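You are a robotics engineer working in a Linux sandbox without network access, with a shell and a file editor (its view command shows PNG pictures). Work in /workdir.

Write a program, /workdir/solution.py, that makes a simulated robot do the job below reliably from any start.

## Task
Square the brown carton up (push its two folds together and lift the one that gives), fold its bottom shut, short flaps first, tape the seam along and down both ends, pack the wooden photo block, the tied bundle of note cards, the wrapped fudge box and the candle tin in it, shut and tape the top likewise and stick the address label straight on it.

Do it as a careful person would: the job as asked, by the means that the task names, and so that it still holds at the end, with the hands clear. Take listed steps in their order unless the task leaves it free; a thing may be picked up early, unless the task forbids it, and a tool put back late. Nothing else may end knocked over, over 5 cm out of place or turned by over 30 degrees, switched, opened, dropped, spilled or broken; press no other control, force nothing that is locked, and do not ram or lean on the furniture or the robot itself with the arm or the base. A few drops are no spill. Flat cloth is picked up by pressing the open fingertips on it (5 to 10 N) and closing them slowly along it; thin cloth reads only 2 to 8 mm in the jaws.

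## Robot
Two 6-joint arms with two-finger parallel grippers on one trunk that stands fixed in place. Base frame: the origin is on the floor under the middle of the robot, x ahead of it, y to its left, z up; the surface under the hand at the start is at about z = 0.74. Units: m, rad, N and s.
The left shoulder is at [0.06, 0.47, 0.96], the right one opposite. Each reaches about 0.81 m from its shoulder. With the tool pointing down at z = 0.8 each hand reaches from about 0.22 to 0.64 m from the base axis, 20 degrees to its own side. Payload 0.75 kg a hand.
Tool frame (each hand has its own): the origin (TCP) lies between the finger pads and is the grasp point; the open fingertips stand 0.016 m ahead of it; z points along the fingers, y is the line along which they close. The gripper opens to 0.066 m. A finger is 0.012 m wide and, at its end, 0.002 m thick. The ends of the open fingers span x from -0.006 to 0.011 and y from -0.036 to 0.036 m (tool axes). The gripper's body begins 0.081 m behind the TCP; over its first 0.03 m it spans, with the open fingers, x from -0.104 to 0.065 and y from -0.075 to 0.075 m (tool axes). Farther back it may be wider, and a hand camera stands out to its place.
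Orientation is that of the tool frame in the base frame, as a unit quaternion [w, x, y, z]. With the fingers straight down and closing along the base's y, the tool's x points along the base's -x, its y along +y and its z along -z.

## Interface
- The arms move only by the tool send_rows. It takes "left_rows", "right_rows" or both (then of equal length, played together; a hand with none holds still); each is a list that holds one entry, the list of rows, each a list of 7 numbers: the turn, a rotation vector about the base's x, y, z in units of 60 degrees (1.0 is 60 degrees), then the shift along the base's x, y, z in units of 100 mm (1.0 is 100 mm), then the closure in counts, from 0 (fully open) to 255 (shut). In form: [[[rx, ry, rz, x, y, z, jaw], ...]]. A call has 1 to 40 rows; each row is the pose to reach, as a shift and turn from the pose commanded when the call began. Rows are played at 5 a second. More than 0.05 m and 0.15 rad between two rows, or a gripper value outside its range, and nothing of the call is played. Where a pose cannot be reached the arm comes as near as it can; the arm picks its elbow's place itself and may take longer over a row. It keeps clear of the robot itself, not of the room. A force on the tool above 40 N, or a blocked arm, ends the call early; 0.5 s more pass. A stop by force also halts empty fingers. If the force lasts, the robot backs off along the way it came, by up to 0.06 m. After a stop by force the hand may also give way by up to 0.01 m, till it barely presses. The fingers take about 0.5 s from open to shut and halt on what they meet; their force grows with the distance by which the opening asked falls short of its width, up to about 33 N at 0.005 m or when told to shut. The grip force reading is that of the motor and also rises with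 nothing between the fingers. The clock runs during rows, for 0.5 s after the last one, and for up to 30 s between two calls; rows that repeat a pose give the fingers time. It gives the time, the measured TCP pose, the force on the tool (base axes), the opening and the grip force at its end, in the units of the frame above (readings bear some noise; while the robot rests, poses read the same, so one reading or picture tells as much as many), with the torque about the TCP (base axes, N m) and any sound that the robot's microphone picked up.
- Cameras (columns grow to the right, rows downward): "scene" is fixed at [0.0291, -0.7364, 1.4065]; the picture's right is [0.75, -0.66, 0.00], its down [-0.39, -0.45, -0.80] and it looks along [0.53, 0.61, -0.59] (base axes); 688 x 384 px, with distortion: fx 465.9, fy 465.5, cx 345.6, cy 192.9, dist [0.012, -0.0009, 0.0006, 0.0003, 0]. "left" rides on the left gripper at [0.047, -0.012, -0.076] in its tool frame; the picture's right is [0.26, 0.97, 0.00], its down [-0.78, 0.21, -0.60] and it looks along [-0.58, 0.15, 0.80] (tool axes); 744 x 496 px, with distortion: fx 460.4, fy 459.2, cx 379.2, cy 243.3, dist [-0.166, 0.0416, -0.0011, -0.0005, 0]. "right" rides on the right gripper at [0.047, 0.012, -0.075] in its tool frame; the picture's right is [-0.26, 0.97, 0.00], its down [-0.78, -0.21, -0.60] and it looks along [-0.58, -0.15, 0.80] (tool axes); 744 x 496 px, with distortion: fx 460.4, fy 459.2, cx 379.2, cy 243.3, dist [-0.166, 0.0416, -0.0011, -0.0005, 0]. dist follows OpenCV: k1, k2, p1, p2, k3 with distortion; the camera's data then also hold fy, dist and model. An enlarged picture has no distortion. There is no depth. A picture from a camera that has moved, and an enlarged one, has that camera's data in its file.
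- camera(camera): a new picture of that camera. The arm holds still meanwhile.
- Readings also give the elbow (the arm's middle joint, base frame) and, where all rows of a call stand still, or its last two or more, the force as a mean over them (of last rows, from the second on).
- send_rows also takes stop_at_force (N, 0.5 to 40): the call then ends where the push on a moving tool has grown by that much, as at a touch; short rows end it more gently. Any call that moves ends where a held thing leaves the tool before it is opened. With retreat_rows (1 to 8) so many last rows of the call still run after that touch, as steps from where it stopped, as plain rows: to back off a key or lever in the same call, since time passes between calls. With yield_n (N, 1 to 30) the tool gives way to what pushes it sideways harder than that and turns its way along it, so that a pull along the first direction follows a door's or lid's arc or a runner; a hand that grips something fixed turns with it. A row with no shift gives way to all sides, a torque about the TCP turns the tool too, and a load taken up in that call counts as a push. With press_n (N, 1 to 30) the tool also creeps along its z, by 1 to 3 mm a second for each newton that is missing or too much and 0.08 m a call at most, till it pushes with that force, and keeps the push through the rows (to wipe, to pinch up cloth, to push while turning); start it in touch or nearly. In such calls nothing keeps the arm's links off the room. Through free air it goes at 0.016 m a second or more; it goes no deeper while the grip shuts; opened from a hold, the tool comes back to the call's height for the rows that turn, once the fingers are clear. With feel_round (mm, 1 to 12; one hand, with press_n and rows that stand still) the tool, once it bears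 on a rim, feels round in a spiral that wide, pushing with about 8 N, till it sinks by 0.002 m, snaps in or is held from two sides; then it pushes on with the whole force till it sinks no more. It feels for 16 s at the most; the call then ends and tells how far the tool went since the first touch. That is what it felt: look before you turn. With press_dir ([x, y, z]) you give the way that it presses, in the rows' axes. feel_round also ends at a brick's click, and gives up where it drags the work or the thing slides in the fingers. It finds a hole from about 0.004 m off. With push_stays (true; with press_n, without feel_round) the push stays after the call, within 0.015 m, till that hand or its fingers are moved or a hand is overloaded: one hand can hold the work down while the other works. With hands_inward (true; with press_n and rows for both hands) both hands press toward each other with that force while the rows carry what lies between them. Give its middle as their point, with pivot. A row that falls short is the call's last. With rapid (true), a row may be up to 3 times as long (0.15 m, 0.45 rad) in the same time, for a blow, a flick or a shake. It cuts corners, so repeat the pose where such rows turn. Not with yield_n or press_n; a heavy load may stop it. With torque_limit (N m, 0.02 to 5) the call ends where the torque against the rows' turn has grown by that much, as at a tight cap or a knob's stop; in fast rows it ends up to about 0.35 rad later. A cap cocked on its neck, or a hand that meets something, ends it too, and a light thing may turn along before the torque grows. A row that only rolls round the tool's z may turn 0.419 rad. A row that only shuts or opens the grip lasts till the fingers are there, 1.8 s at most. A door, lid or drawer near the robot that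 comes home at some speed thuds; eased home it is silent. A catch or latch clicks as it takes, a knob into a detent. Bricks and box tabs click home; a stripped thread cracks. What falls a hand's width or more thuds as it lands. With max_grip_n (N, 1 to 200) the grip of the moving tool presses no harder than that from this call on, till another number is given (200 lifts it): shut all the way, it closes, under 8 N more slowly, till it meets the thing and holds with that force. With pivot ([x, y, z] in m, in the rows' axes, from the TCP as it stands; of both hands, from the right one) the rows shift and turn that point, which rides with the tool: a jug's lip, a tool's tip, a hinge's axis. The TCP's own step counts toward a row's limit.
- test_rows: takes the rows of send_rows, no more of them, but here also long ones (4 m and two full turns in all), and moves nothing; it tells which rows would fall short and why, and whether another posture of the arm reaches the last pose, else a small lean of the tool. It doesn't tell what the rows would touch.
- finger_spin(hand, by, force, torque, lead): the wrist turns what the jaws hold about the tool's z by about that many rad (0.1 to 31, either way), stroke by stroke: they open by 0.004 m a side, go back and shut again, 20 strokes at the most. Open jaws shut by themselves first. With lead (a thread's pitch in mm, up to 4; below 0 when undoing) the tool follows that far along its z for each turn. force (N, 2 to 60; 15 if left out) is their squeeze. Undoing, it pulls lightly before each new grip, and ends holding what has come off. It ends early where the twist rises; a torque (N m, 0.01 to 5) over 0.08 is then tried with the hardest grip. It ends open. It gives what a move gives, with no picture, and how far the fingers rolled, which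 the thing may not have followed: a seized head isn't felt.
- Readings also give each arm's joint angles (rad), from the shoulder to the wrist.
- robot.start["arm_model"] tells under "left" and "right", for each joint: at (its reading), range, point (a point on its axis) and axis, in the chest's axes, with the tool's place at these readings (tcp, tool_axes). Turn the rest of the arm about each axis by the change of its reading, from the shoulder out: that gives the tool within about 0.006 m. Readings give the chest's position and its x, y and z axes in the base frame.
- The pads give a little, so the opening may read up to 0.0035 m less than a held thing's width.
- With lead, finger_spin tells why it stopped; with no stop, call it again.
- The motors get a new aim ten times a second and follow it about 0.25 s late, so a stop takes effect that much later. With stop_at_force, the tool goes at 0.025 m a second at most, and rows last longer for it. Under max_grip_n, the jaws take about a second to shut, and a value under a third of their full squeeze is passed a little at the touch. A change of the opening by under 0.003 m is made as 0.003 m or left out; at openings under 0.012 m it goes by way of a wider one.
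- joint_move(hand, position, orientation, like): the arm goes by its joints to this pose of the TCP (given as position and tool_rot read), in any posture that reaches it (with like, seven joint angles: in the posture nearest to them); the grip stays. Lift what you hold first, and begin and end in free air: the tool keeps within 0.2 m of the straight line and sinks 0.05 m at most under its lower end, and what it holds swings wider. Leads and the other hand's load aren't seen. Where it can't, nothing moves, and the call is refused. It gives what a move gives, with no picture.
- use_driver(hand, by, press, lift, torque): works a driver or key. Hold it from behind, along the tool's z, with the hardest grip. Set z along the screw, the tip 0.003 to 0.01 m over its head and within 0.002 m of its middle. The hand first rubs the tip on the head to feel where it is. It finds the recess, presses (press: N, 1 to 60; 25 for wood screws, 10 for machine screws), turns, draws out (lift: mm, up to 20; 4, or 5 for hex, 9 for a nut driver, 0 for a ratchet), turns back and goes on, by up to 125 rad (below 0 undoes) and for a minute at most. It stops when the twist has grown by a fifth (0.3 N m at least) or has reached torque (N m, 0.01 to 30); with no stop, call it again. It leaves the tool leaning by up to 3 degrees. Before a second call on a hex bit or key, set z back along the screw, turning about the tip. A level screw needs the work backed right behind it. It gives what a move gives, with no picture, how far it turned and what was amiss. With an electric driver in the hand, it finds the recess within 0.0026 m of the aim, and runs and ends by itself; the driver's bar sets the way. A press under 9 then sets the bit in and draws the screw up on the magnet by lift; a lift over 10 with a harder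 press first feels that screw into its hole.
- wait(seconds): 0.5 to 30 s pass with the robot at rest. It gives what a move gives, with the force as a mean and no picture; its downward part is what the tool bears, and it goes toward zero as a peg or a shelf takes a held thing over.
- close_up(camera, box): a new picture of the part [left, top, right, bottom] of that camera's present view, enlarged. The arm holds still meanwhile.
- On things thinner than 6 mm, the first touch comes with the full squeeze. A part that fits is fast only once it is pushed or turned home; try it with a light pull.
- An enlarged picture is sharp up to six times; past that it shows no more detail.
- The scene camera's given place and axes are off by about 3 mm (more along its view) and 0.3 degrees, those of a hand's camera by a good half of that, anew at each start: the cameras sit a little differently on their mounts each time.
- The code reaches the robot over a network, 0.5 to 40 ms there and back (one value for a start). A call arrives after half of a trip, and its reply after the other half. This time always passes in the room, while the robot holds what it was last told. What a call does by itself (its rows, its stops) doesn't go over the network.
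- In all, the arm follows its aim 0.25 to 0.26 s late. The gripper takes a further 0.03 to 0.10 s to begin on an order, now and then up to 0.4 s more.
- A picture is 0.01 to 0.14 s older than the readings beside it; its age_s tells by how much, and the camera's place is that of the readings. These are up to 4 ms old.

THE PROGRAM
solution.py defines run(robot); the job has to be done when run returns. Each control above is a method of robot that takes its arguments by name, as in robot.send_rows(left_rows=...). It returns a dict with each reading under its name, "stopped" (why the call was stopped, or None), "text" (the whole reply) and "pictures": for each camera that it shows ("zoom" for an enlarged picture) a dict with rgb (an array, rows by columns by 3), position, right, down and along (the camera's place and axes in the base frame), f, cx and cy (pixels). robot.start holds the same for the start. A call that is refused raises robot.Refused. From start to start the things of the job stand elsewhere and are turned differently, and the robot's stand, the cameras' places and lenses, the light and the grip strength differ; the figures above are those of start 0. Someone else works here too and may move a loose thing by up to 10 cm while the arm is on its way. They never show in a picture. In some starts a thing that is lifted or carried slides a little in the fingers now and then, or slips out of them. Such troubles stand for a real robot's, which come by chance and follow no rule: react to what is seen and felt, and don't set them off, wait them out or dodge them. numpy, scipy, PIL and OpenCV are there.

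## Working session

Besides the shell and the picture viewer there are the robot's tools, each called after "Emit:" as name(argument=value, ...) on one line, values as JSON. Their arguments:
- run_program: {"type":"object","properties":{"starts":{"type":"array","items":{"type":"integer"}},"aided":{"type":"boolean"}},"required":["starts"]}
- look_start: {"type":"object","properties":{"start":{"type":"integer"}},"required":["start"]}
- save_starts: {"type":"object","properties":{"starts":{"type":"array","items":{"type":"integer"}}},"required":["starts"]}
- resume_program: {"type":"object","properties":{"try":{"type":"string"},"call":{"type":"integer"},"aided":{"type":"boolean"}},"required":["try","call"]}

Start 0 reads:
time: 0.0
left_position: [0.3438, 0.0799, 1.0195]
left_tool_rot: [-0.007, 0.003, 1.0, 0.01]
left_contact_force: [-0.2, -0.1, 0.0]
left_ft_torque: [0.02, 0.0, 0.01]
left_gripper_width: 0.066
left_grip_force: 0.1
left_joint angles: [0.941, 0.466, 0.0, 1.045, 0.0, 1.655, 0.935]
left_elbow: [0.1709, 0.3178, 1.2009]
right_position: [0.3792, -0.3007, 1.0387]
right_tool_rot: [-0.009, -0.002, 1.0, -0.005]
right_contact_force: [-0.9, -0.4, -0.2]
right_ft_torque: [0.02, -0.02, 0.0]
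right_gripper_width: 0.066
right_grip_force: 0.1
right_joint angles: [0.489, 0.023, 0.0, 1.616, 0.0, 1.524, 0.483]
right_elbow: [0.1181, -0.439, 1.259]
chest position: [-0.0002, -0.0, 0.9602]
chest axes: [[1.0, 0.0, 0.0], [0.0, 1.0, 0.0], [0.0, 0.0, 1.0]]
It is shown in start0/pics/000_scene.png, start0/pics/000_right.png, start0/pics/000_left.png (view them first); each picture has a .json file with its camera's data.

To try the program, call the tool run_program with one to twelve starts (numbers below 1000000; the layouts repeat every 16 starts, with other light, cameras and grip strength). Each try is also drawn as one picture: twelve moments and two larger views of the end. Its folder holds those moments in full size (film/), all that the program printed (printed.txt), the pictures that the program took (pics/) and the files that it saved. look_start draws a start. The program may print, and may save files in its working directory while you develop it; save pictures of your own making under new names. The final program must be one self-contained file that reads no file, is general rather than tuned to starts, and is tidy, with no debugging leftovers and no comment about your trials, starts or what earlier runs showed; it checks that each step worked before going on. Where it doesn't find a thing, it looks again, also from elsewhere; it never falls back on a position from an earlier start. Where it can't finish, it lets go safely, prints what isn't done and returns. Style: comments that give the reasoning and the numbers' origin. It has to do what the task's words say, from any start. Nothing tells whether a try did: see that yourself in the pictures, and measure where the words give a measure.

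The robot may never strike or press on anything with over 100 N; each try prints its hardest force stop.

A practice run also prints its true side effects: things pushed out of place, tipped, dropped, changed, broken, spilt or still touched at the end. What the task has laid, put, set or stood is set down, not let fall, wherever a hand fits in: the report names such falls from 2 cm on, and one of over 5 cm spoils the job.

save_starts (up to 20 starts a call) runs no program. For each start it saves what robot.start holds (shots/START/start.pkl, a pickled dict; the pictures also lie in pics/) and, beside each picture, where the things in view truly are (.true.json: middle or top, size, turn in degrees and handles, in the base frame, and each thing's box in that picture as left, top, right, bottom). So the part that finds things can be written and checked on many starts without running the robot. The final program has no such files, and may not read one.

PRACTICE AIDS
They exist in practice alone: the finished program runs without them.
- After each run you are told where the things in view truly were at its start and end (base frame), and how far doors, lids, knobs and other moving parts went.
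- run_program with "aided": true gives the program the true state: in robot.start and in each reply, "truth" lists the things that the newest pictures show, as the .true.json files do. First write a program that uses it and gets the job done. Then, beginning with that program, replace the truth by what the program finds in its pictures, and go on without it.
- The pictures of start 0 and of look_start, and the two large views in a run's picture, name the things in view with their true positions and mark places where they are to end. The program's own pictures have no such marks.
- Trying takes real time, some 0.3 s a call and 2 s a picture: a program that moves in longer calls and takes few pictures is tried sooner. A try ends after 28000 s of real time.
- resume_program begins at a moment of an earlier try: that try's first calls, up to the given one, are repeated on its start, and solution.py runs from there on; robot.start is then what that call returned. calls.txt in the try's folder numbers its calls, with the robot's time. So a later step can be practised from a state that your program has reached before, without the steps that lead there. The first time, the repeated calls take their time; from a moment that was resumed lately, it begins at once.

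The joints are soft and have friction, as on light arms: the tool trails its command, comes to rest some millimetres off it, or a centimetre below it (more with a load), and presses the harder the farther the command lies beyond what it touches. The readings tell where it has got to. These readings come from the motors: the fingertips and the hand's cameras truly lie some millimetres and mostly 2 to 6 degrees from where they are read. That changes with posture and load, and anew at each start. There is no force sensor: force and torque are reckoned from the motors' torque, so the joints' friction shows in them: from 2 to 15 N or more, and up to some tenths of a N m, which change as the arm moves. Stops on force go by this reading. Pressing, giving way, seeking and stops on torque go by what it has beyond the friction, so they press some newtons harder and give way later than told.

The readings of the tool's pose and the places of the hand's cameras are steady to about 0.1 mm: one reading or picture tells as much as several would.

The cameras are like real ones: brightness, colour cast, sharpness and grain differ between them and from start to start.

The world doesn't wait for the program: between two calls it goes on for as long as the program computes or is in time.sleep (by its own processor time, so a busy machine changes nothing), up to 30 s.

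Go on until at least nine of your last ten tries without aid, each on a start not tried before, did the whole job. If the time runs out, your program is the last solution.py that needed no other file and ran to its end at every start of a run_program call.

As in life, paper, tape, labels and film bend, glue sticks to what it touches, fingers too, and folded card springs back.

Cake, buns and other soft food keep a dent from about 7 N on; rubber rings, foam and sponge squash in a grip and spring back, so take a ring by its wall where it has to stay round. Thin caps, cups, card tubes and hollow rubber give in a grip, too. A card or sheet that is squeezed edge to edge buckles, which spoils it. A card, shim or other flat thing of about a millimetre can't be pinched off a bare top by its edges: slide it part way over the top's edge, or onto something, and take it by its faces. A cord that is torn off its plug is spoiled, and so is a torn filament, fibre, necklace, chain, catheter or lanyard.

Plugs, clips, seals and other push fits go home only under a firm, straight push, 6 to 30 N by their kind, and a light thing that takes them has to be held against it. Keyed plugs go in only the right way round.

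```bash
cd /workdir; ls -laR . | head -50; cat start0/pics/*.json; nproc; free -g; python3 -V
```

```text
.:
total 16
drwxr-xr-x  4 agent agent 4096 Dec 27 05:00 .
drwxr-xr-x 22 root  root  4096 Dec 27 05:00 ..
drwxr-xr-x  2 agent agent 4096 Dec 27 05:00 pics
drwxr-xr-x  3 agent agent 4096 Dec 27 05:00 start0

./pics:
total 8
drwxr-xr-x 2 agent agent 4096 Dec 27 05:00 .
drwxr-xr-x 4 agent agent 4096 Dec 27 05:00 ..

./start0:
total 12
drwxr-xr-x 3 agent agent 4096 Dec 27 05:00 .
drwxr-xr-x 4 agent agent 4096 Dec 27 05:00 ..
drwxr-xr-x 2 agent agent 4096 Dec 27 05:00 pics

./start0/pics:
total 1364
drwxr-xr-x 2 agent agent   4096 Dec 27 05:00 .
drwxr-xr-x 3 agent agent   4096 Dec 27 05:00 ..
-rw-r--r-- 1 agent agent    276 Jan  1  1970 000_left.json
-rw-r--r-- 1 agent agent 492286 Jan  1  1970 000_left.png
-rw-r--r-- 1 agent agent    277 Jan  1  1970 000_right.json
-rw-r--r-- 1 agent agent 432427 Jan  1  1970 000_right.png
-rw-r--r-- 1 agent agent    276 Jan  1  1970 000_scene.json
-rw-r--r-- 1 agent agent 443137 Jan  1  1970 000_scene.png
{"position": [0.2979, 0.0666, 1.0951], "right": [-0.2504, 0.9679, 0.0226], "down": [0.7861, 0.1895, 0.5883], "along": [0.5651, 0.165, -0.8083], "f": 460.4, "cx": 379.2, "cy": 243.3, "fy": 459.2, "dist": [-0.166, 0.0416, -0.0011, -0.0005, 0], "model": "radial", "age_s": 0.045}{"position": [0.3327, -0.288, 1.1149], "right": [0.2528, 0.9674, -0.0152], "down": [0.788, -0.1967, 0.5834], "along": [0.5614, -0.1594, -0.812], "f": 460.4, "cx": 379.2, "cy": 243.3, "fy": 459.2, "dist": [-0.166, 0.0416, -0.0011, -0.0005, 0], "model": "radial", "age_s": 0.048}{"position": [0.0291, -0.7364, 1.4065], "right": [0.7541, -0.6567, 0.0], "down": [-0.3903, -0.4482, -0.8042], "along": [0.5282, 0.6065, -0.5944], "f": 465.9, "cx": 345.6, "cy": 192.9, "fy": 465.5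, "dist": [0.012, -0.0009, 0.0006, 0.0003, 0], "model": "radial", "age_s": 0.033}2
               total        used        free      shared  buff/cache   available
Mem:               3           0           3           0           0           3
Swap:              0           0           0
Python 3.13.15
```

View /workdir/start0/pics/000_scene.png

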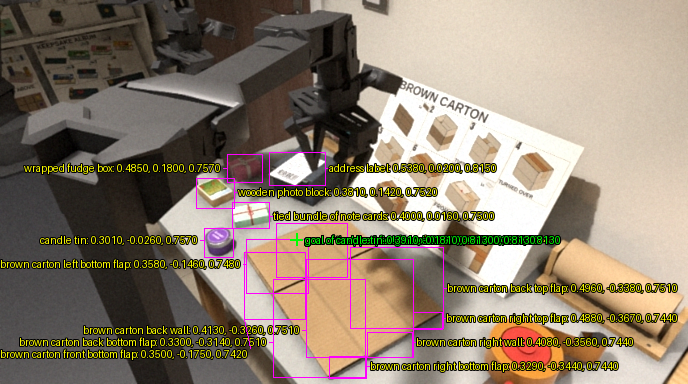

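View /workdir/start0/pics/000_right.png

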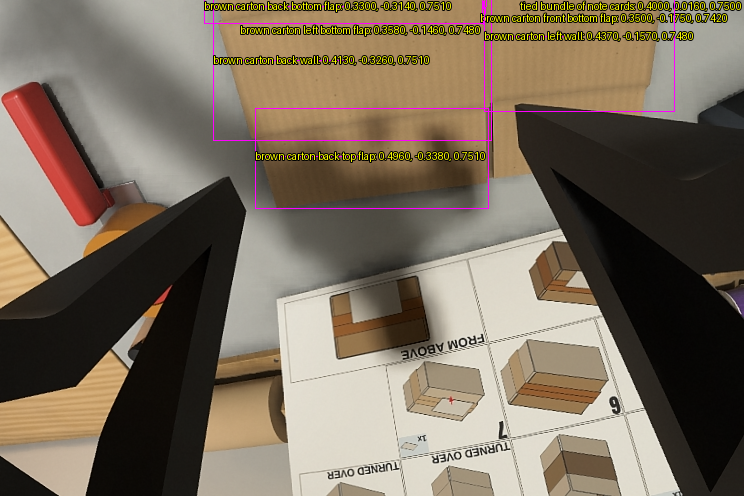

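View /workdir/start0/pics/000_left.png

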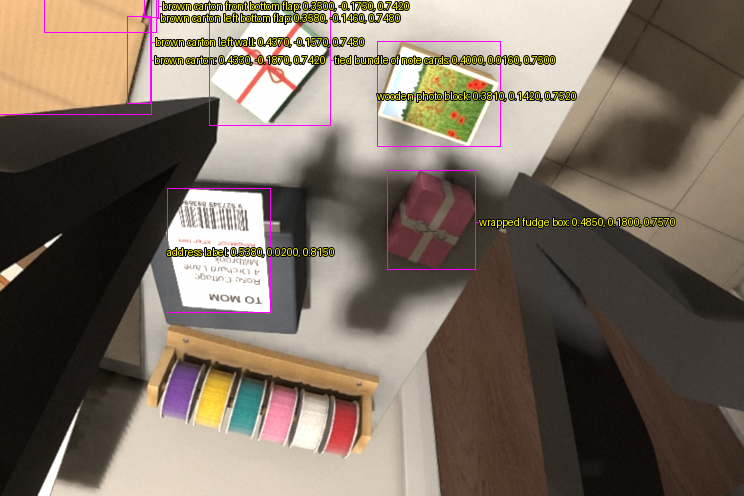

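Emit:
save_starts(starts=[0,1,2,3,4,5,6,7,8,9,10,11,12,13,14,15])

```text
shots/0: start.pkl, pics/000_scene.true.json, pics/000_right.true.json, pics/000_left.true.json
shots/1: start.pkl, pics/000_scene.true.json, pics/000_right.true.json, pics/000_left.true.json
shots/2: start.pkl, pics/000_scene.true.json, pics/000_right.true.json, pics/000_left.true.json
shots/3: start.pkl, pics/000_scene.true.json, pics/000_right.true.json, pics/000_left.true.json
shots/4: start.pkl, pics/000_scene.true.json, pics/000_right.true.json, pics/000_left.true.json
shots/5: start.pkl, pics/000_scene.true.json, pics/000_right.true.json, pics/000_left.true.json
shots/6: start.pkl, pics/000_scene.true.json, pics/000_right.true.json, pics/000_left.true.json
shots/7: start.pkl, pics/000_scene.true.json, pics/000_right.true.json, pics/000_left.true.json
shots/8: start.pkl, pics/000_scene.true.json, pics/000_right.true.json, pics/000_left.true.json
shots/9: start.pkl, pics/000_scene.true.json, pics/000_right.true.json, pics/000_left.true.json
shots/10: start.pkl, pics/000_scene.true.json, pics/000_right.true.json, pics/000_left.true.json
shots/11: start.pkl, pics/000_scene.true.json, pics/000_right.true.json, pics/000_left.true.json
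shots/12: start.pkl, pics/000_scene.true.json, pics/000_right.true.json, pics/000_left.true.json
shots/13: start.pkl, pics/000_scene.true.json, pics/000_right.true.json, pics/000_left.true.json
shots/14: start.pkl, pics/000_scene.true.json, pics/000_right.true.json, pics/000_left.true.json
shots/15: start.pkl, pics/000_scene.true.json, pics/000_right.true.json, pics/000_left.true.json
```

```bash
cd /workdir; ls -R shots/0; python3 -c "
import json
for c in ['scene','left','right']:
    d=json.load(open(f'shots/0/pics/000_{c}.true.json'))
    print(c, type(d))
    for t in d: print(t if not isinstance(d,dict) else (t,d[t]))
"
python3 -c "
import pickle
d=pickle.load(open('shots/0/start.pkl','rb'))
for k,v in d.items():
    if k=='pictures':
        for c,p in v.items(): print(c,{a:(b if a!='rgb' else b.shape) for a,b in p.items()})
    else: print(k,':',v)
"; pip list 2>/dev/null
```

```text
shots/0:
pics
start.pkl

shots/0/pics:
000_left.json
000_left.png
000_left.true.json
000_right.json
000_right.png
000_right.true.json
000_scene.json
000_scene.png
000_scene.true.json
scene <class 'dict'>
('time_s', 0.0)
('things', [{'name': 'brown carton', 'centre': [0.433, -0.187, 0.742], 'size': [0.2, 0.096, 0.004], 'yaw': -98.0, 'tilt': 0, 'foot_top_z': [0.74, 0.743]}, {'name': 'wooden photo block', 'centre': [0.381, 0.142, 0.752], 'size': [0.054, 0.076, 0.024], 'yaw': -179.0, 'tilt': 0, 'foot_top_z': [0.74, 0.764], 'box': [196, 178, 234, 208]}, {'name': 'brown carton inside', 'top': [0.391, -0.181, 0.813], 'size': [0.188, 0.128], 'yaw': -98.0}, {'name': 'tied bundle of note cards', 'centre': [0.4, 0.016, 0.75], 'size': [0.052, 0.074, 0.02], 'yaw': -112.0, 'tilt': 0, 'foot_top_z': [0.74, 0.76], 'box': [232, 202, 269, 228]}, {'name': 'wrapped fudge box', 'centre': [0.485, 0.18, 0.757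], 'size': [0.05, 0.068, 0.034], 'yaw': 86.0, 'tilt': 0, 'foot_top_z': [0.74, 0.774], 'box': [227, 154, 262, 182]}, {'name': 'candle tin', 'centre': [0.301, -0.026, 0.757], 'size': [0.052, 0.052, 0.035], 'yaw': -81.0, 'tilt': 0, 'foot_top_z': [0.74, 0.775], 'box': [204, 228, 233, 257]}, {'name': 'address label', 'centre': [0.538, 0.02, 0.815], 'size': [0.076, 0.114, 0.0], 'yaw': -74.0, 'tilt': 0, 'foot_top_z': [0.814, 0.816], 'box': [269, 152, 325, 185]}, {'name': 'brown carton back wall', 'centre': [0.413, -0.326, 0.751], 'moves': 'turns', 'axis': [-0.99, 0.14, 0.0], 'pivot': [0.399, -0.425, 0.749], 'now': 178.0, 'shut_open': [90.0, 0.0], 'box': [306, 259, 413, 357]}, {'name': 'brown carton back bottom flap', 'centre': [0.33, -0.314, 0.751], 'handles': [[0.298, -0.342, 0.751]], 'moves': 'turns', 'axis': [-0.14, -0.99, 0.0], 'pivot': [0.365, -0.319, 0.751], 'now': 0.0, 'shut_open': [90.0, 0.0], 'box': [273, 279, 365, 377]}, {'name': 'brown carton right wall', 'centre': [0.408, -0.356, 0.744], 'moves': 'turns', 'axis': [-0.99, 0.14, 0.0], 'pivot': [0.419, -0.286, 0.743], 'now': 2.0, 'shut_open': [90.0, 0.0], 'box': [367, 332, 412, 357]}, {'name': 'brown carton right bottom flap', 'centre': [0.329, -0.344, 0.744], 'handles': [[0.306, -0.318, 0.743]], 'moves': 'turns', 'axis': [0.14, 0.99, -0.03], 'pivot': [0.365, -0.349, 0.744], 'now': -0.0, 'shut_open': [90.0, 0.0], 'box': [329, 356, 366, 378]}, {'name': 'brown carton back top flap', 'centre': [0.496, -0.338, 0.751], 'handles': [[0.523, -0.341, 0.751]], 'moves': 'turns', 'axis': [0.14, 0.99, 0.0], 'pivot': [0.46, -0.332, 0.751], 'now': 0.0, 'shut_open': [90.0, 0.0], 'box': [350, 247, 443, 328]}, {'name': 'brown carton right top flap', 'centre': [0.488, -0.367, 0.744], 'handles': [[0.515, -0.371, 0.744]], 'moves': 'turns',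 'axis': [-0.14, -0.99, 0.03], 'pivot': [0.452, -0.362, 0.744], 'now': -0.0, 'shut_open': [90.0, 0.0], 'box': [413, 312, 442, 329]}, {'name': 'brown carton front bottom flap', 'centre': [0.35, -0.175, 0.742], 'handles': [[0.328, -0.139, 0.742]], 'moves': 'turns', 'axis': [0.14, 0.99, 0.0], 'pivot': [0.385, -0.18, 0.742], 'now': 0.0, 'shut_open': [90.0, 0.0], 'box': [244, 252, 305, 319]}, {'name': 'brown carton left wall', 'centre': [0.437, -0.157, 0.748], 'moves': 'turns', 'axis': [-0.99, 0.14, 0.0], 'pivot': [0.427, -0.227, 0.749], 'now': 2.0, 'shut_open': [90.0, 0.0], 'box': [276, 223, 347, 277]}, {'name': 'brown carton left bottom flap', 'centre': [0.358, -0.146, 0.748], 'handles': [[0.328, -0.164, 0.749]], 'moves': 'turns', 'axis': [-0.14, -0.99, 0.03], 'pivot': [0.393, -0.151, 0.748], 'now': 0.0, 'shut_open': [90.0, 0.0], 'box': [246, 239, 308, 293]}])
left <class 'dict'>
('time_s', 0.0)
('things', [{'name': 'brown carton', 'centre': [0.433, -0.187, 0.742], 'size': [0.2, 0.096, 0.004], 'yaw': -98.0, 'tilt': 0, 'foot_top_z': [0.74, 0.743], 'box': [127, 16, 150, 103]}, {'name': 'wooden photo block', 'centre': [0.381, 0.142, 0.752], 'size': [0.054, 0.076, 0.024], 'yaw': -179.0, 'tilt': 0, 'foot_top_z': [0.74, 0.764], 'box': [377, 41, 500, 146]}, {'name': 'brown carton inside', 'top': [0.391, -0.181, 0.813], 'size': [0.188, 0.128], 'yaw': -98.0}, {'name': 'tied bundle of note cards', 'centre': [0.4, 0.016, 0.75], 'size': [0.052, 0.074, 0.02], 'yaw': -112.0, 'tilt': 0, 'foot_top_z': [0.74, 0.76], 'box': [209, -4, 330, 125]}, {'name': 'wrapped fudge box', 'centre': [0.485, 0.18, 0.757], 'size': [0.05, 0.068, 0.034], 'yaw': 86.0, 'tilt': 0, 'foot_top_z': [0.74, 0.774], 'box': [387, 170, 475, 269]}, {'name': 'candle tin', 'centre': [0.301, -0.026, 0.757], 'size': [0.052, 0.052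, 0.035], 'yaw': -81.0, 'tilt': 0, 'foot_top_z': [0.74, 0.775]}, {'name': 'address label', 'centre': [0.538, 0.02, 0.815], 'size': [0.076, 0.114, 0.0], 'yaw': -74.0, 'tilt': 0, 'foot_top_z': [0.814, 0.816], 'box': [167, 188, 270, 312]}, {'name': 'brown carton back wall', 'centre': [0.413, -0.326, 0.751], 'moves': 'turns', 'axis': [-0.99, 0.14, 0.0], 'pivot': [0.399, -0.425, 0.749], 'now': 178.0, 'shut_open': [90.0, 0.0]}, {'name': 'brown carton back bottom flap', 'centre': [0.33, -0.314, 0.751], 'handles': [[0.298, -0.342, 0.751]], 'moves': 'turns', 'axis': [-0.14, -0.99, 0.0], 'pivot': [0.365, -0.319, 0.751], 'now': 0.0, 'shut_open': [90.0, 0.0]}, {'name': 'brown carton right wall', 'centre': [0.408, -0.356, 0.744], 'moves': 'turns', 'axis': [-0.99, 0.14, 0.0], 'pivot': [0.419, -0.286, 0.743], 'now': 2.0, 'shut_open': [90.0, 0.0]}, {'name': 'brown carton right bottom flap', 'centre': [0.329, -0.344, 0.744], 'handles': [[0.306, -0.318, 0.743]], 'moves': 'turns', 'axis': [0.14, 0.99, -0.03], 'pivot': [0.365, -0.349, 0.744], 'now': -0.0, 'shut_open': [90.0, 0.0]}, {'name': 'brown carton back top flap', 'centre': [0.496, -0.338, 0.751], 'handles': [[0.523, -0.341, 0.751]], 'moves': 'turns', 'axis': [0.14, 0.99, 0.0], 'pivot': [0.46, -0.332, 0.751], 'now': 0.0, 'shut_open': [90.0, 0.0]}, {'name': 'brown carton right top flap', 'centre': [0.488, -0.367, 0.744], 'handles': [[0.515, -0.371, 0.744]], 'moves': 'turns', 'axis': [-0.14, -0.99, 0.03], 'pivot': [0.452, -0.362, 0.744], 'now': -0.0, 'shut_open': [90.0, 0.0]}, {'name': 'brown carton front bottom flap', 'centre': [0.35, -0.175, 0.742], 'handles': [[0.328, -0.139, 0.742]], 'moves': 'turns', 'axis': [0.14, 0.99, 0.0], 'pivot': [0.385, -0.18, 0.742], 'now': 0.0, 'shut_open': [90.0, 0.0], 'box': [144, -28, 158, 17]}, {'name':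 'brown carton left wall', 'centre': [0.437, -0.157, 0.748], 'moves': 'turns', 'axis': [-0.99, 0.14, 0.0], 'pivot': [0.427, -0.227, 0.749], 'now': 2.0, 'shut_open': [90.0, 0.0], 'box': [-11, -27, 151, 114]}, {'name': 'brown carton left bottom flap', 'centre': [0.358, -0.146, 0.748], 'handles': [[0.328, -0.164, 0.749]], 'moves': 'turns', 'axis': [-0.14, -0.99, 0.03], 'pivot': [0.393, -0.151, 0.748], 'now': 0.0, 'shut_open': [90.0, 0.0], 'box': [44, -28, 156, 32]}])
right <class 'dict'>
('time_s', 0.0)
('things', [{'name': 'brown carton', 'centre': [0.433, -0.187, 0.742], 'size': [0.2, 0.096, 0.004], 'yaw': -98.0, 'tilt': 0, 'foot_top_z': [0.74, 0.743]}, {'name': 'wooden photo block', 'centre': [0.381, 0.142, 0.752], 'size': [0.054, 0.076, 0.024], 'yaw': -179.0, 'tilt': 0, 'foot_top_z': [0.74, 0.764]}, {'name': 'brown carton inside', 'top': [0.391, -0.181, 0.813], 'size': [0.188, 0.128], 'yaw': -98.0}, {'name': 'tied bundle of note cards', 'centre': [0.4, 0.016, 0.75], 'size': [0.052, 0.074, 0.02], 'yaw': -112.0, 'tilt': 0, 'foot_top_z': [0.74, 0.76], 'box': [737, -14, 759, -8]}, {'name': 'wrapped fudge box', 'centre': [0.485, 0.18, 0.757], 'size': [0.05, 0.068, 0.034], 'yaw': 86.0, 'tilt': 0, 'foot_top_z': [0.74, 0.774]}, {'name': 'candle tin', 'centre': [0.301, -0.026, 0.757], 'size': [0.052, 0.052, 0.035], 'yaw': -81.0, 'tilt': 0, 'foot_top_z': [0.74, 0.775]}, {'name': 'address label', 'centre': [0.538, 0.02, 0.815], 'size': [0.076, 0.114, 0.0], 'yaw': -74.0, 'tilt': 0, 'foot_top_z': [0.814, 0.816]}, {'name': 'brown carton back wall', 'centre': [0.413, -0.326, 0.751], 'moves': 'turns', 'axis': [-0.99, 0.14, 0.0], 'pivot': [0.399, -0.425, 0.749], 'now': 178.0, 'shut_open': [90.0, 0.0], 'box': [213, -20, 491, 140]}, {'name': 'brown carton back bottom flap', 'centre': [0.33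, -0.314, 0.751], 'handles': [[0.298, -0.342, 0.751]], 'moves': 'turns', 'axis': [-0.14, -0.99, 0.0], 'pivot': [0.365, -0.319, 0.751], 'now': 0.0, 'shut_open': [90.0, 0.0], 'box': [204, -35, 482, 23]}, {'name': 'brown carton right wall', 'centre': [0.408, -0.356, 0.744], 'moves': 'turns', 'axis': [-0.99, 0.14, 0.0], 'pivot': [0.419, -0.286, 0.743], 'now': 2.0, 'shut_open': [90.0, 0.0]}, {'name': 'brown carton right bottom flap', 'centre': [0.329, -0.344, 0.744], 'handles': [[0.306, -0.318, 0.743]], 'moves': 'turns', 'axis': [0.14, 0.99, -0.03], 'pivot': [0.365, -0.349, 0.744], 'now': -0.0, 'shut_open': [90.0, 0.0]}, {'name': 'brown carton back top flap', 'centre': [0.496, -0.338, 0.751], 'handles': [[0.523, -0.341, 0.751]], 'moves': 'turns', 'axis': [0.14, 0.99, 0.0], 'pivot': [0.46, -0.332, 0.751], 'now': 0.0, 'shut_open': [90.0, 0.0], 'box': [255, 108, 488, 208]}, {'name': 'brown carton right top flap', 'centre': [0.488, -0.367, 0.744], 'handles': [[0.515, -0.371, 0.744]], 'moves': 'turns', 'axis': [-0.14, -0.99, 0.03], 'pivot': [0.452, -0.362, 0.744], 'now': -0.0, 'shut_open': [90.0, 0.0]}, {'name': 'brown carton front bottom flap', 'centre': [0.35, -0.175, 0.742], 'handles': [[0.328, -0.139, 0.742]], 'moves': 'turns', 'axis': [0.14, 0.99, 0.0], 'pivot': [0.385, -0.18, 0.742], 'now': 0.0, 'shut_open': [90.0, 0.0], 'box': [480, -35, 488, -19]}, {'name': 'brown carton left wall', 'centre': [0.437, -0.157, 0.748], 'moves': 'turns', 'axis': [-0.99, 0.14, 0.0], 'pivot': [0.427, -0.227, 0.749], 'now': 2.0, 'shut_open': [90.0, 0.0], 'box': [484, -35, 674, 111]}, {'name': 'brown carton left bottom flap', 'centre': [0.358, -0.146, 0.748], 'handles': [[0.328, -0.164, 0.749]], 'moves': 'turns', 'axis': [-0.14, -0.99, 0.03], 'pivot': [0.393, -0.151, 0.748], 'now': 0.0, 'shut_open':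 [90.0, 0.0], 'box': [487, -35, 628, -4]}])
stopped : None
text : time: 0.0
left_position: [0.3438, 0.0799, 1.0195]
left_tool_rot: [-0.007, 0.003, 1.0, 0.01]
left_contact_force: [-0.2, -0.1, 0.0]
left_ft_torque: [0.02, 0.0, 0.01]
left_gripper_width: 0.066
left_grip_force: 0.1
left_joint angles: [0.941, 0.466, 0.0, 1.045, 0.0, 1.655, 0.935]
left_elbow: [0.1709, 0.3178, 1.2009]
right_position: [0.3792, -0.3007, 1.0387]
right_tool_rot: [-0.009, -0.002, 1.0, -0.005]
right_contact_force: [-0.9, -0.4, -0.2]
right_ft_torque: [0.02, -0.02, 0.0]
right_gripper_width: 0.066
right_grip_force: 0.1
right_joint angles: [0.489, 0.023, 0.0, 1.616, 0.0, 1.524, 0.483]
right_elbow: [0.1181, -0.439, 1.259]
chest position: [-0.0002, -0.0, 0.9602]
chest axes: [[1.0, 0.0, 0.0], [0.0, 1.0, 0.0], [0.0, 0.0, 1.0]]
time : 0.0
left_position : [0.3438, 0.0799, 1.0195]
left_tool_rot : [-0.007, 0.003, 1.0, 0.01]
left_contact_force : [-0.2, -0.1, 0.0]
left_ft_torque : [0.02, 0.0, 0.01]
left_gripper_width : 0.066
left_grip_force : 0.1
left_joint angles : [0.941, 0.466, 0.0, 1.045, 0.0, 1.655, 0.935]
left_elbow : [0.1709, 0.3178, 1.2009]
right_position : [0.3792, -0.3007, 1.0387]
right_tool_rot : [-0.009, -0.002, 1.0, -0.005]
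right_contact_force : [-0.9, -0.4, -0.2]
right_ft_torque : [0.02, -0.02, 0.0]
right_gripper_width : 0.066
right_grip_force : 0.1
right_joint angles : [0.489, 0.023, 0.0, 1.616, 0.0, 1.524, 0.483]
right_elbow : [0.1181, -0.439, 1.259]
chest position : [-0.0002, -0.0, 0.9602]
chest axes : [[1.0, 0.0, 0.0], [0.0, 1.0, 0.0], [0.0, 0.0, 1.0]]
scene {'position': array([ 0.0291, -0.7364,  1.4065]), 'right': array([ 0.7541, -0.6567,  0.    ]), 'down': array([-0.3903, -0.4482, -0.8042]), 'along': array([ 0.5282,  0.6065, -0.5944]), 'f': 465.9, 'cx': 345.6, 'cy': 192.9, 'fy': 465.5, 'dist': array([ 0.012 , -0.0009,  0.0006,  0.0003,  0.    ]), 'model': 'radial', 'age_s': 0.033, 'rgb': (384, 688, 3)}
right {'position': array([ 0.3327, -0.288 ,  1.1149]), 'right': array([ 0.2528,  0.9674, -0.0152]), 'down': array([ 0.788 , -0.1967,  0.5834]), 'along': array([ 0.5614, -0.1594, -0.812 ]), 'f': 460.4, 'cx': 379.2, 'cy': 243.3, 'fy': 459.2, 'dist': array([-0.166 ,  0.0416, -0.0011, -0.0005,  0.    ]), 'model': 'radial', 'age_s': 0.048, 'rgb': (496, 744, 3)}
left {'position': array([0.2979, 0.0666, 1.0951]), 'right': array([-0.2504,  0.9679,  0.0226]), 'down': array([0.7861, 0.1895, 0.5883]), 'along': array([ 0.5651,  0.165 , -0.8083]), 'f': 460.4, 'cx': 379.2, 'cy': 243.3, 'fy': 459.2, 'dist': array([-0.166 ,  0.0416, -0.0011, -0.0005,  0.    ]), 'model': 'radial', 'age_s': 0.045, 'rgb': (496, 744, 3)}
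arm_model : {'left': {'at': [0.94126, 0.46548, 0.0, 1.04563, 0.00035, 1.6551, 0.93515], 'range': [[-3.05433, 3.05433], [-1.81514, 1.22173], [0.0, 0.0], [0.03491, 3.10669], [-3.05433, 3.05433], [-1.8326, 2.19911], [-3.05433, 3.05433]], 'point': [[0.06, 0.47, -0.048], [0.06, 0.47, 0.0], [0.06, 0.47, 0.0], [0.1706, 0.3181, 0.2414], [0.2881, 0.1568, 0.2533], [0.3469, 0.0761, 0.2592], [0.3454, 0.0781, 0.1545]], 'axis': [[0.0, 0.0, -1.0], [0.8083, 0.5887, 0.0], [0.0, 0.0, 0.0], [0.8083, 0.5887, 0.0], [-0.5877, 0.8069, -0.0596], [0.8083, 0.5887, -0.0004], [0.0148, -0.0197, 0.9997]], 'slides': [False, False, False, False, False, False, False], 'tcp': [0.344, 0.08, 0.0595], 'tool_axes': [[-0.9999, 0.0053, 0.0141], [0.0056, 0.9998, 0.0196], [-0.014, 0.0197, -0.9997]]}, 'right': {'at': [0.48782, 0.02199, 0.0, 1.61652, 0.0, 1.52437, 0.48398], 'range': [[-3.05433, 3.05433], [-1.81514, 1.22173], [0.0, 0.0], [0.03491, 3.10669], [-3.05433, 3.05433], [-1.8326, 2.19911], [-3.05433, 3.05433]], 'point': [[0.06, -0.47, -0.0481], [0.06, -0.47, 0.0], [0.06, -0.47, 0.0], [0.1184, -0.439, 0.2986], [0.2947, -0.3455, 0.2851], [0.3828, -0.2987, 0.2783], [0.3808, -0.2997, 0.1736]], 'axis': [[0.0, 0.0, 1.0], [-0.4688, 0.8833, 0.0], [0.0, 0.0, 0.0], [-0.4688, 0.8833, 0.0], [0.8813, 0.4677, -0.0678], [-0.4688, 0.8833, 0.0], [-0.0189, -0.01, -0.9998]], 'slides': [False, False, False, False, False, False, False], 'tcp': [0.3791, -0.3007, 0.0786], 'tool_axes': [[-0.9998, -0.0031, 0.0181], [-0.0033, 0.9999, -0.0099], [-0.0181, -0.01, -0.9998]]}}
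```

View /workdir/v/m0.png

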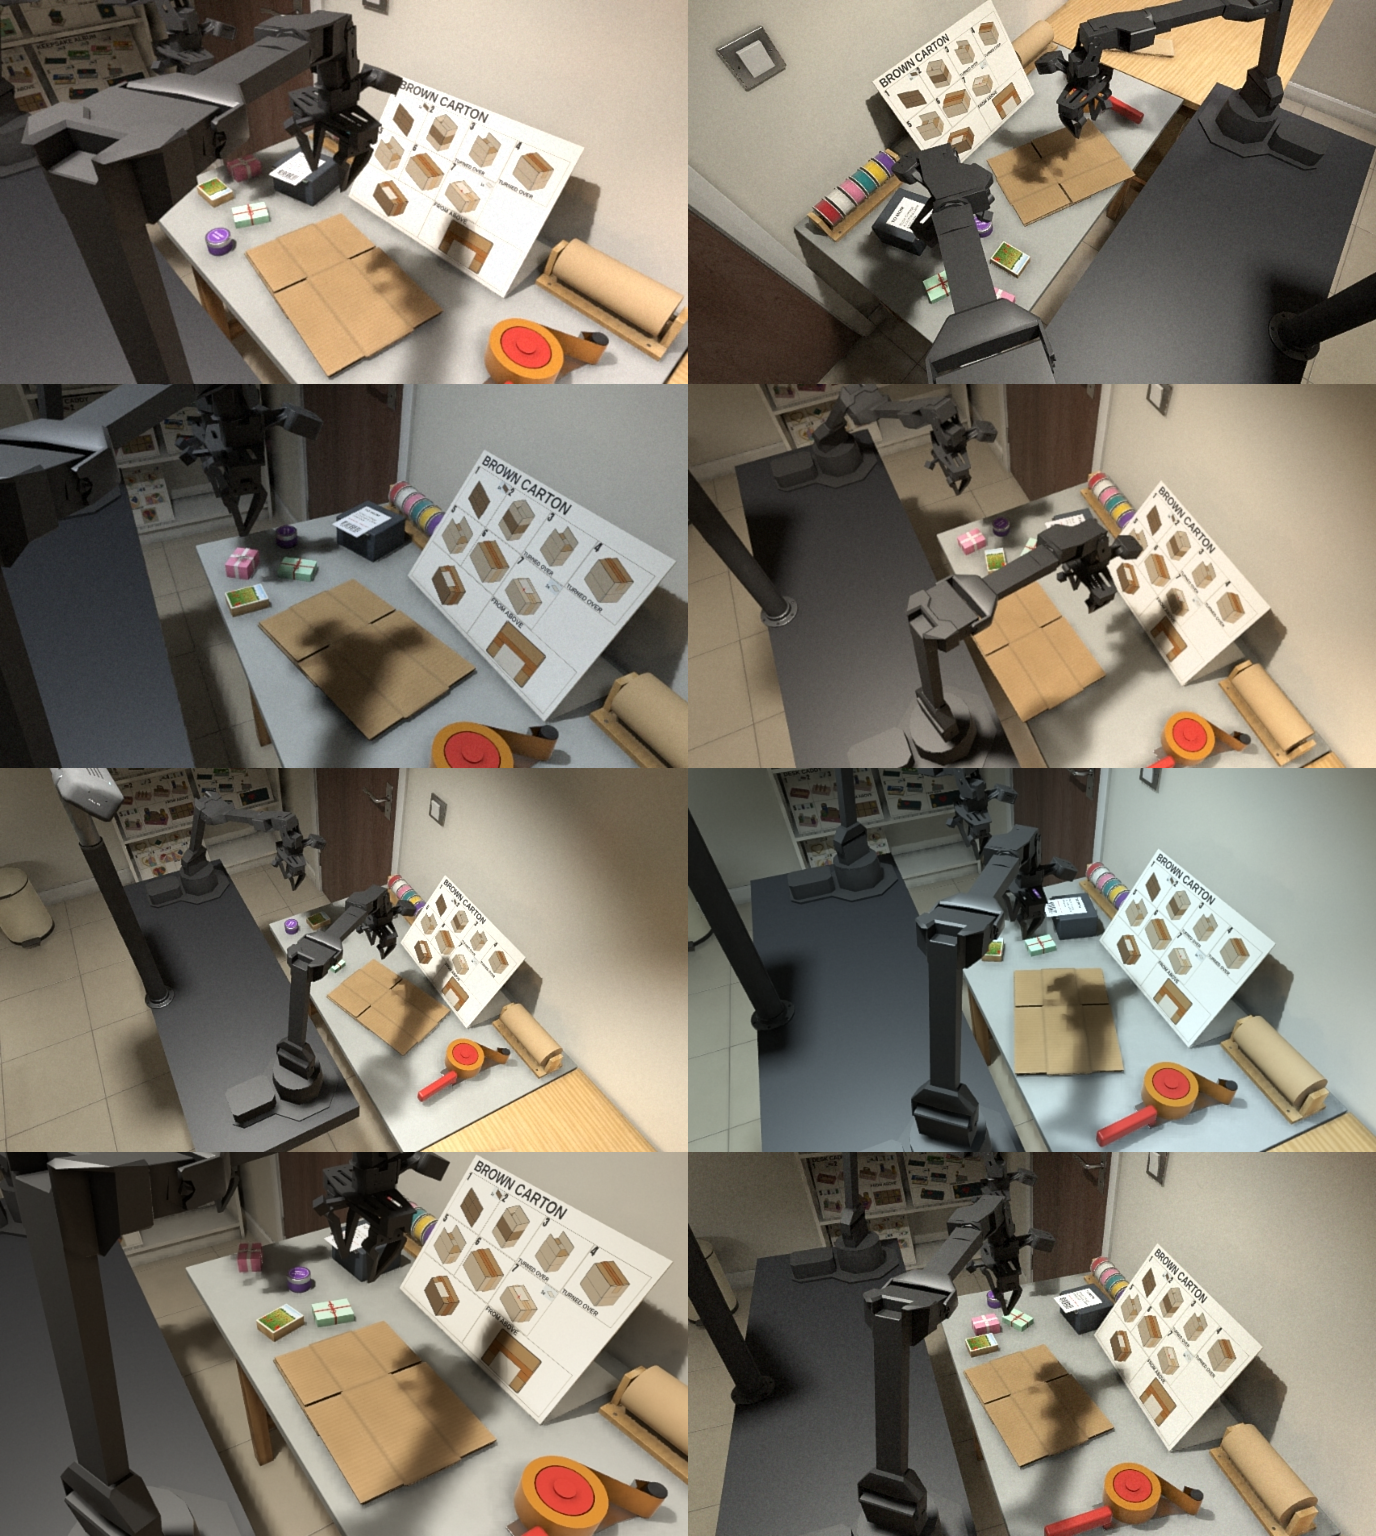

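View /workdir/v/m1.png

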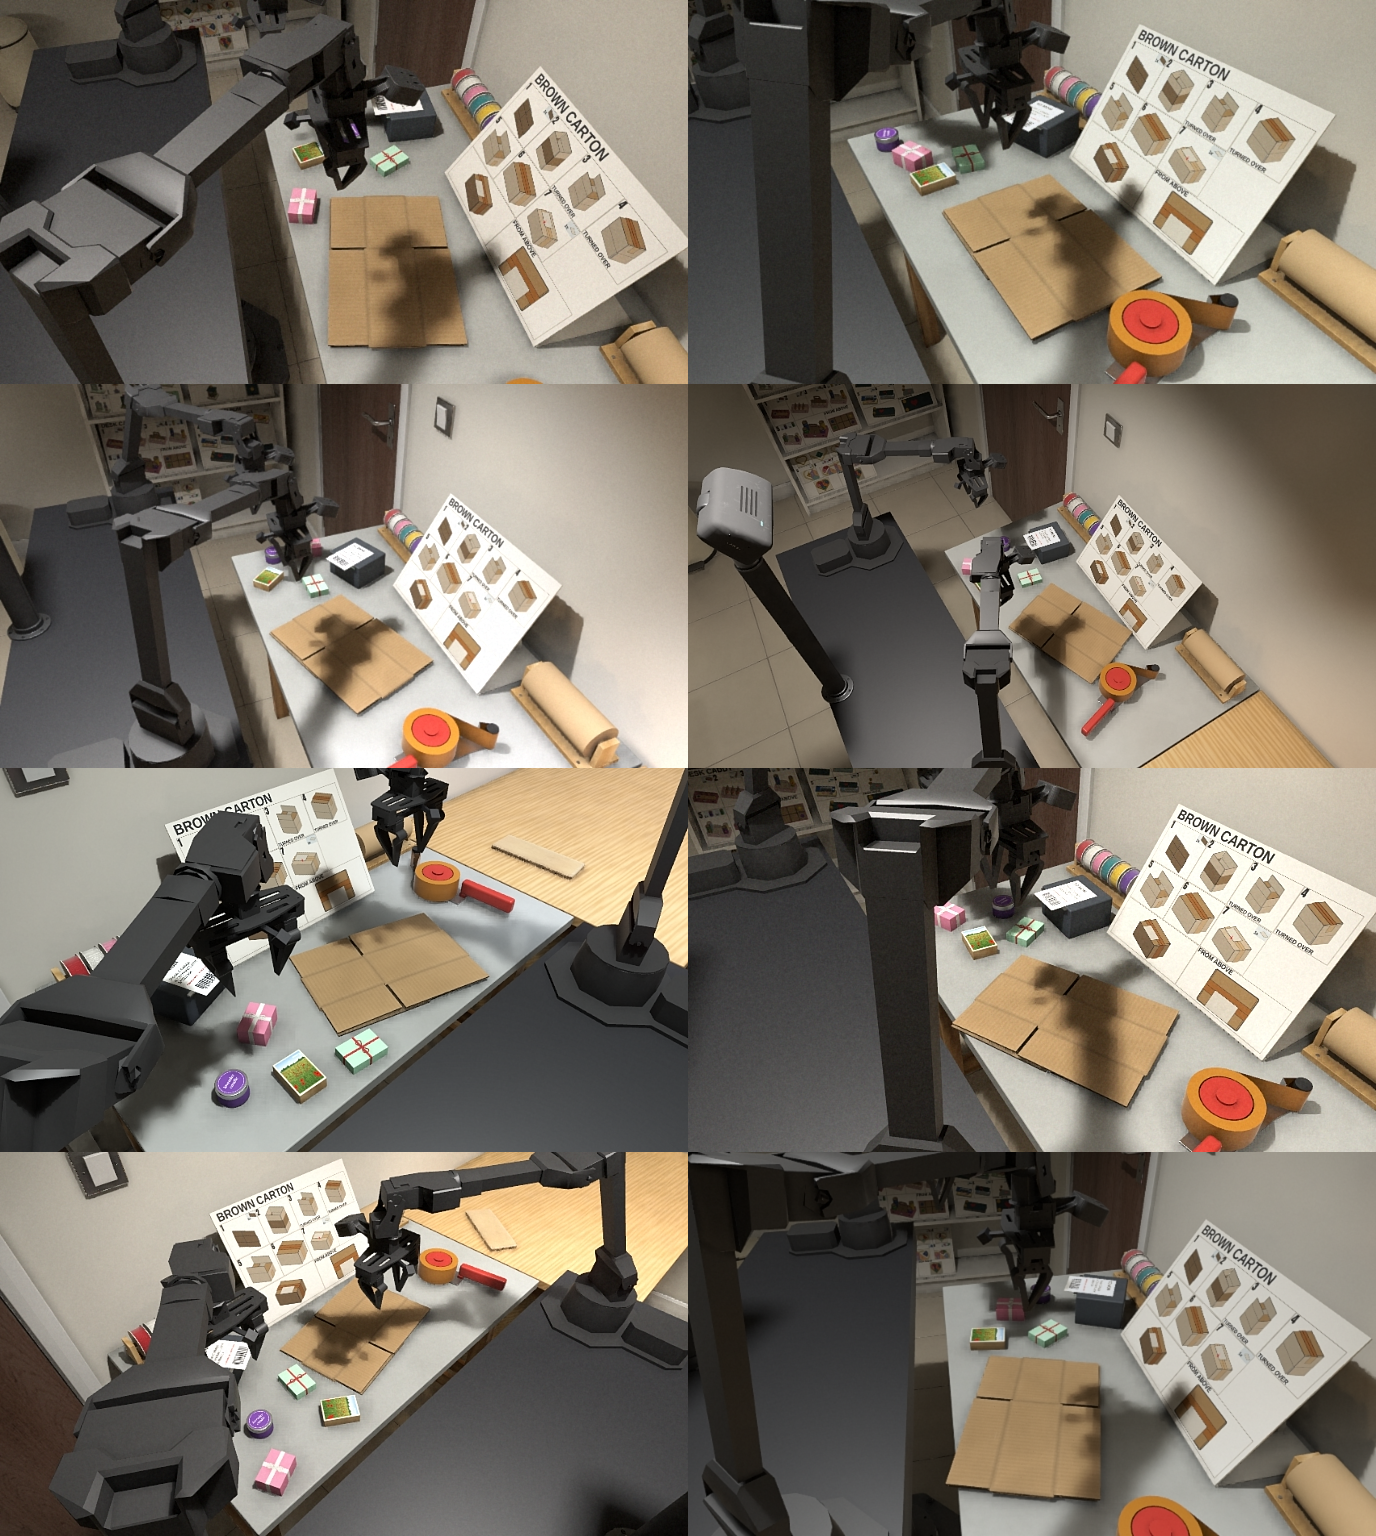

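```bash
cd /workdir; python3 -c "
import json,pickle
import numpy as np
names=set()
for s in range(16):
    T={}
    for c in ['scene','left','right']:
        d=json.load(open(f'shots/{s}/pics/000_{c}.true.json'))
        for t in d['things']: T[t['name']]=t
    names|=set(T)
    st=pickle.load(open(f'shots/{s}/start.pkl','rb'))
    print('---',s, st['left_position'], st['right_position'], st['pictures']['scene']['position'], st['pictures']['scene']['f'], st['chest position'], st['pictures']['left']['f'])
    for n,t in T.items():
        if 'moves' not in t: print('   ',n,t.get('centre',t.get('top')),t['size'],t['yaw'],t.get('foot_top_z'))
print(names)
" | awk 'NR<=45 || /---|brown carton \[|tape|label|^\{/'
```

```text
--- 0 [0.3438, 0.0799, 1.0195] [0.3792, -0.3007, 1.0387] [ 0.0291 -0.7364  1.4065] 465.9 [-0.0002, -0.0, 0.9602] 460.4
    brown carton [0.433, -0.187, 0.742] [0.2, 0.096, 0.004] -98.0 [0.74, 0.743]
    wooden photo block [0.381, 0.142, 0.752] [0.054, 0.076, 0.024] -179.0 [0.74, 0.764]
    brown carton inside [0.391, -0.181, 0.813] [0.188, 0.128] -98.0 None
    tied bundle of note cards [0.4, 0.016, 0.75] [0.052, 0.074, 0.02] -112.0 [0.74, 0.76]
    wrapped fudge box [0.485, 0.18, 0.757] [0.05, 0.068, 0.034] 86.0 [0.74, 0.774]
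    candle tin [0.301, -0.026, 0.757] [0.052, 0.052, 0.035] -81.0 [0.74, 0.775]
    address label [0.538, 0.02, 0.815] [0.076, 0.114, 0.0] -74.0 [0.814, 0.816]
--- 1 [0.374, 0.2481, 0.9906] [0.3379, -0.099, 0.9867] [0.0698 0.4504 1.6114] 397.0 [0.0002, -0.0001, 0.9601] 460.4
    brown carton [0.437, -0.073, 0.742] [0.2, 0.096, 0.004] -117.0 [0.74, 0.743]
    wooden photo block [0.345, 0.162, 0.752] [0.054, 0.076, 0.024] 94.0 [0.74, 0.764]
    brown carton inside [0.4, -0.054, 0.813] [0.188, 0.128] -117.0 None
    tied bundle of note cards [0.431, 0.299, 0.75] [0.052, 0.074, 0.02] 155.0 [0.74, 0.76]
    wrapped fudge box [0.306, 0.262, 0.757] [0.05, 0.068, 0.034] 103.0 [0.74, 0.774]
    candle tin [0.455, 0.133, 0.757] [0.052, 0.052, 0.035] -135.0 [0.74, 0.775]
    address label [0.566, 0.227, 0.815] [0.076, 0.114, 0.0] -75.0 [0.814, 0.816]
    label feeder [0.591, 0.233, 0.777] [0.12, 0.118, 0.075] -75.0 [0.74, 0.815]
--- 2 [0.3348, 0.1129, 0.9797] [0.3143, -0.1613, 1.0594] [ 0.1942 -0.7658  1.3989] 510.7 [-0.0, 0.0, 0.96] 460.4
    brown carton [0.482, -0.1, 0.742] [0.2, 0.096, 0.004] -77.0 [0.74, 0.743]
    wooden photo block [0.345, 0.037, 0.752] [0.054, 0.076, 0.024] -90.0 [0.74, 0.764]
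    brown carton inside [0.441, -0.109, 0.813] [0.188, 0.128] -77.0 None
    tied bundle of note cards [0.474, 0.098, 0.75] [0.052, 0.074, 0.02] -127.0 [0.74, 0.76]
    wrapped fudge box [0.37, 0.159, 0.757] [0.05, 0.068, 0.034] -38.0 [0.74, 0.774]
    candle tin [0.493, 0.222, 0.757] [0.052, 0.052, 0.035] 71.0 [0.74, 0.775]
    address label [0.643, 0.127, 0.815] [0.076, 0.114, 0.0] -69.0 [0.814, 0.816]
--- 3 [0.289, 0.01, 1.0656] [0.4323, -0.3833, 1.0086] [ 0.0806 -0.8794  1.9226] 510.7 [0.0001, -0.0001, 0.9599] 460.4
    brown carton [0.33, -0.244, 0.742] [0.2, 0.096, 0.004] -85.0 [0.74, 0.743]
    wooden photo block [0.36, -0.028, 0.752] [0.054, 0.076, 0.024] -15.0 [0.74, 0.764]
    brown carton inside [0.288, -0.248, 0.813] [0.188, 0.128] -85.0 None
    tied bundle of note cards [0.475, -0.039, 0.75] [0.052, 0.074, 0.02] -48.0 [0.74, 0.76]
    wrapped fudge box [0.324, 0.067, 0.757] [0.05, 0.068, 0.034] 96.0 [0.74, 0.774]
    candle tin [0.424, 0.082, 0.757] [0.052, 0.052, 0.035] 16.0 [0.74, 0.775]
    address label [0.578, -0.054, 0.815] [0.076, 0.114, 0.0] -99.0 [0.814, 0.816]
    carton leaflet [0.722, -0.365, 0.873] [0.42, 0.193, 0.265] -91.0 [0.74, 1.005]
--- 4 [0.2836, 0.0554, 1.0752] [0.4171, -0.2599, 1.0004] [-0.1332 -1.1432  2.0871] 510.7 [0.0, 0.0001, 0.9601] 460.4
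    brown carton [0.428, -0.221, 0.742] [0.2, 0.096, 0.004] -71.0 [0.74, 0.743]
    wooden photo block [0.412, 0.171, 0.752] [0.054, 0.076, 0.024] -85.0 [0.74, 0.764]
    brown carton inside [0.388, -0.234, 0.813] [0.188, 0.128] -71.0 None
    tied bundle of note cards [0.368, -0.044, 0.75] [0.052, 0.074, 0.02] 19.0 [0.74, 0.76]
    wrapped fudge box [0.339, 0.067, 0.757] [0.05, 0.068, 0.034] -98.0 [0.74, 0.774]
    candle tin [0.306, 0.181, 0.757] [0.052, 0.052, 0.035] 35.0 [0.74, 0.775]
    address label [0.572, 0.096, 0.815] [0.076, 0.114, 0.0] -78.0 [0.814, 0.816]
    carton leaflet [0.725, -0.278, 0.873] [0.42, 0.193, 0.265] -91.0 [0.74, 1.005]
--- 5 [0.3219, 0.1477, 1.0582] [0.3294, -0.1254, 1.0118] [ 0.015  -0.9215  1.6733] 510.7 [-0.0, 0.0001, 0.9599] 460.4
    brown carton [0.439, -0.12, 0.742] [0.2, 0.096, 0.004] -111.0 [0.74, 0.743]
    address label [0.57, 0.135, 0.815] [0.076, 0.114, 0.0] -103.0 [0.814, 0.816]
--- 6 [0.3434, 0.0807, 0.9687] [0.4299, -0.2841, 1.0157] [ 0.1253 -0.783   1.3865] 510.7 [-0.0, -0.0, 0.9602] 460.4
    brown carton [0.457, -0.231, 0.742] [0.2, 0.096, 0.004] -92.0 [0.74, 0.743]
    address label [0.628, 0.062, 0.815] [0.076, 0.114, 0.0] -85.0 [0.814, 0.816]
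--- 7 [0.4282, 0.2748, 1.0027] [0.3328, -0.1175, 1.0347] [ 0.1224 -0.947   1.6396] 510.7 [-0.0001, -0.0, 0.96] 460.4
    brown carton [0.386, -0.067, 0.742] [0.2, 0.096, 0.004] -82.0 [0.74, 0.743]
    address label [0.611, 0.119, 0.815] [0.076, 0.114, 0.0] -84.0 [0.814, 0.816]
--- 8 [0.3229, 0.1445, 1.0221] [0.3607, -0.2103, 1.0575] [ 0.2506 -0.6604  1.5499] 483.9 [0.0001, -0.0002, 0.9601] 460.4
    address label [0.604, 0.18, 0.815] [0.076, 0.114, 0.0] -96.0 [0.814, 0.816]
--- 9 [0.3254, 0.1386, 1.0162] [0.391, -0.1431, 0.9713] [ 0.1163 -0.7262  1.3479] 510.7 [0.0, 0.0, 0.9597] 460.4
    brown carton [0.45, -0.099, 0.742] [0.2, 0.096, 0.004] -90.0 [0.74, 0.743]
    address label [0.598, 0.122, 0.815] [0.076, 0.114, 0.0] -73.0 [0.814, 0.816]
--- 10 [0.3431, 0.082, 1.0029] [0.3601, -0.2108, 0.9944] [ 0.1351 -1.0704  1.6263] 510.7 [-0.0, -0.0001, 0.96] 460.4
    brown carton [0.454, -0.179, 0.742] [0.2, 0.096, 0.004] -71.0 [0.74, 0.743]
    address label [0.589, 0.02, 0.815] [0.076, 0.114, 0.0] -68.0 [0.814, 0.816]
--- 11 [0.3906, 0.2882, 1.0576] [0.2775, -0.0815, 1.0511] [-0.0478 -0.8434  2.1851] 510.7 [-0.0001, 0.0001, 0.9599] 460.4
    brown carton [0.48, -0.063, 0.742] [0.2, 0.096, 0.004] -69.0 [0.74, 0.743]
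    address label [0.602, 0.214, 0.815] [0.076, 0.114, 0.0] -98.0 [0.814, 0.816]
    label feeder [0.628, 0.21, 0.777] [0.12, 0.118, 0.075] -98.0 [0.74, 0.815]
--- 12 [0.3496, 0.0491, 0.9857] [0.403, -0.3107, 1.012] [-0.0885  0.2989  1.4365] 506.7 [-0.0001, 0.0, 0.96] 460.4
    brown carton [0.434, -0.226, 0.742] [0.2, 0.096, 0.004] -107.0 [0.74, 0.743]
    address label [0.592, 0.036, 0.815] [0.076, 0.114, 0.0] -67.0 [0.814, 0.816]
--- 13 [0.337, 0.105, 0.9963] [0.326, -0.1363, 1.0189] [ 0.0314 -0.7171  1.4061] 510.7 [-0.0001, 0.0001, 0.96] 460.4
    brown carton [0.378, -0.13, 0.742] [0.2, 0.096, 0.004] -62.0 [0.74, 0.743]
    address label [0.578, 0.067, 0.815] [0.076, 0.114, 0.0] -92.0 [0.814, 0.816]
--- 14 [0.3856, 0.2488, 0.9884] [0.3435, -0.0745, 0.9683] [-0.0562  0.4376  1.4973] 425.9 [-0.0002, 0.0001, 0.9601] 460.4
    brown carton [0.456, -0.062, 0.742] [0.2, 0.096, 0.004] -79.0 [0.74, 0.743]
    address label [0.572, 0.182, 0.815] [0.076, 0.114, 0.0] -53.0 [0.814, 0.816]
    label feeder [0.593, 0.198, 0.777] [0.12, 0.118, 0.075] -53.0 [0.74, 0.815]
--- 15 [0.2678, 0.1112, 1.0616] [0.3743, -0.1841, 1.0113] [ 0.2778 -0.7625  1.3465] 452.8 [-0.0001, -0.0, 0.9599] 460.4
    brown carton [0.412, -0.117, 0.742] [0.2, 0.096, 0.004] -108.0 [0.74, 0.743]
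    address label [0.593, 0.147, 0.815] [0.076, 0.114, 0.0] -115.0 [0.814, 0.816]
{'label feeder', 'wooden photo block', 'brown carton inside', 'brown carton back top flap', 'brown carton right wall', 'address label', 'tied bundle of note cards', 'brown carton right top flap', 'brown carton left wall', 'brown carton left bottom flap', 'brown carton left top flap', 'brown carton back bottom flap', 'brown carton front bottom flap', 'brown carton front top flap', 'brown carton right bottom flap', 'carton leaflet', 'brown carton', 'wrapped fudge box', 'candle tin', 'brown carton back wall'}
```

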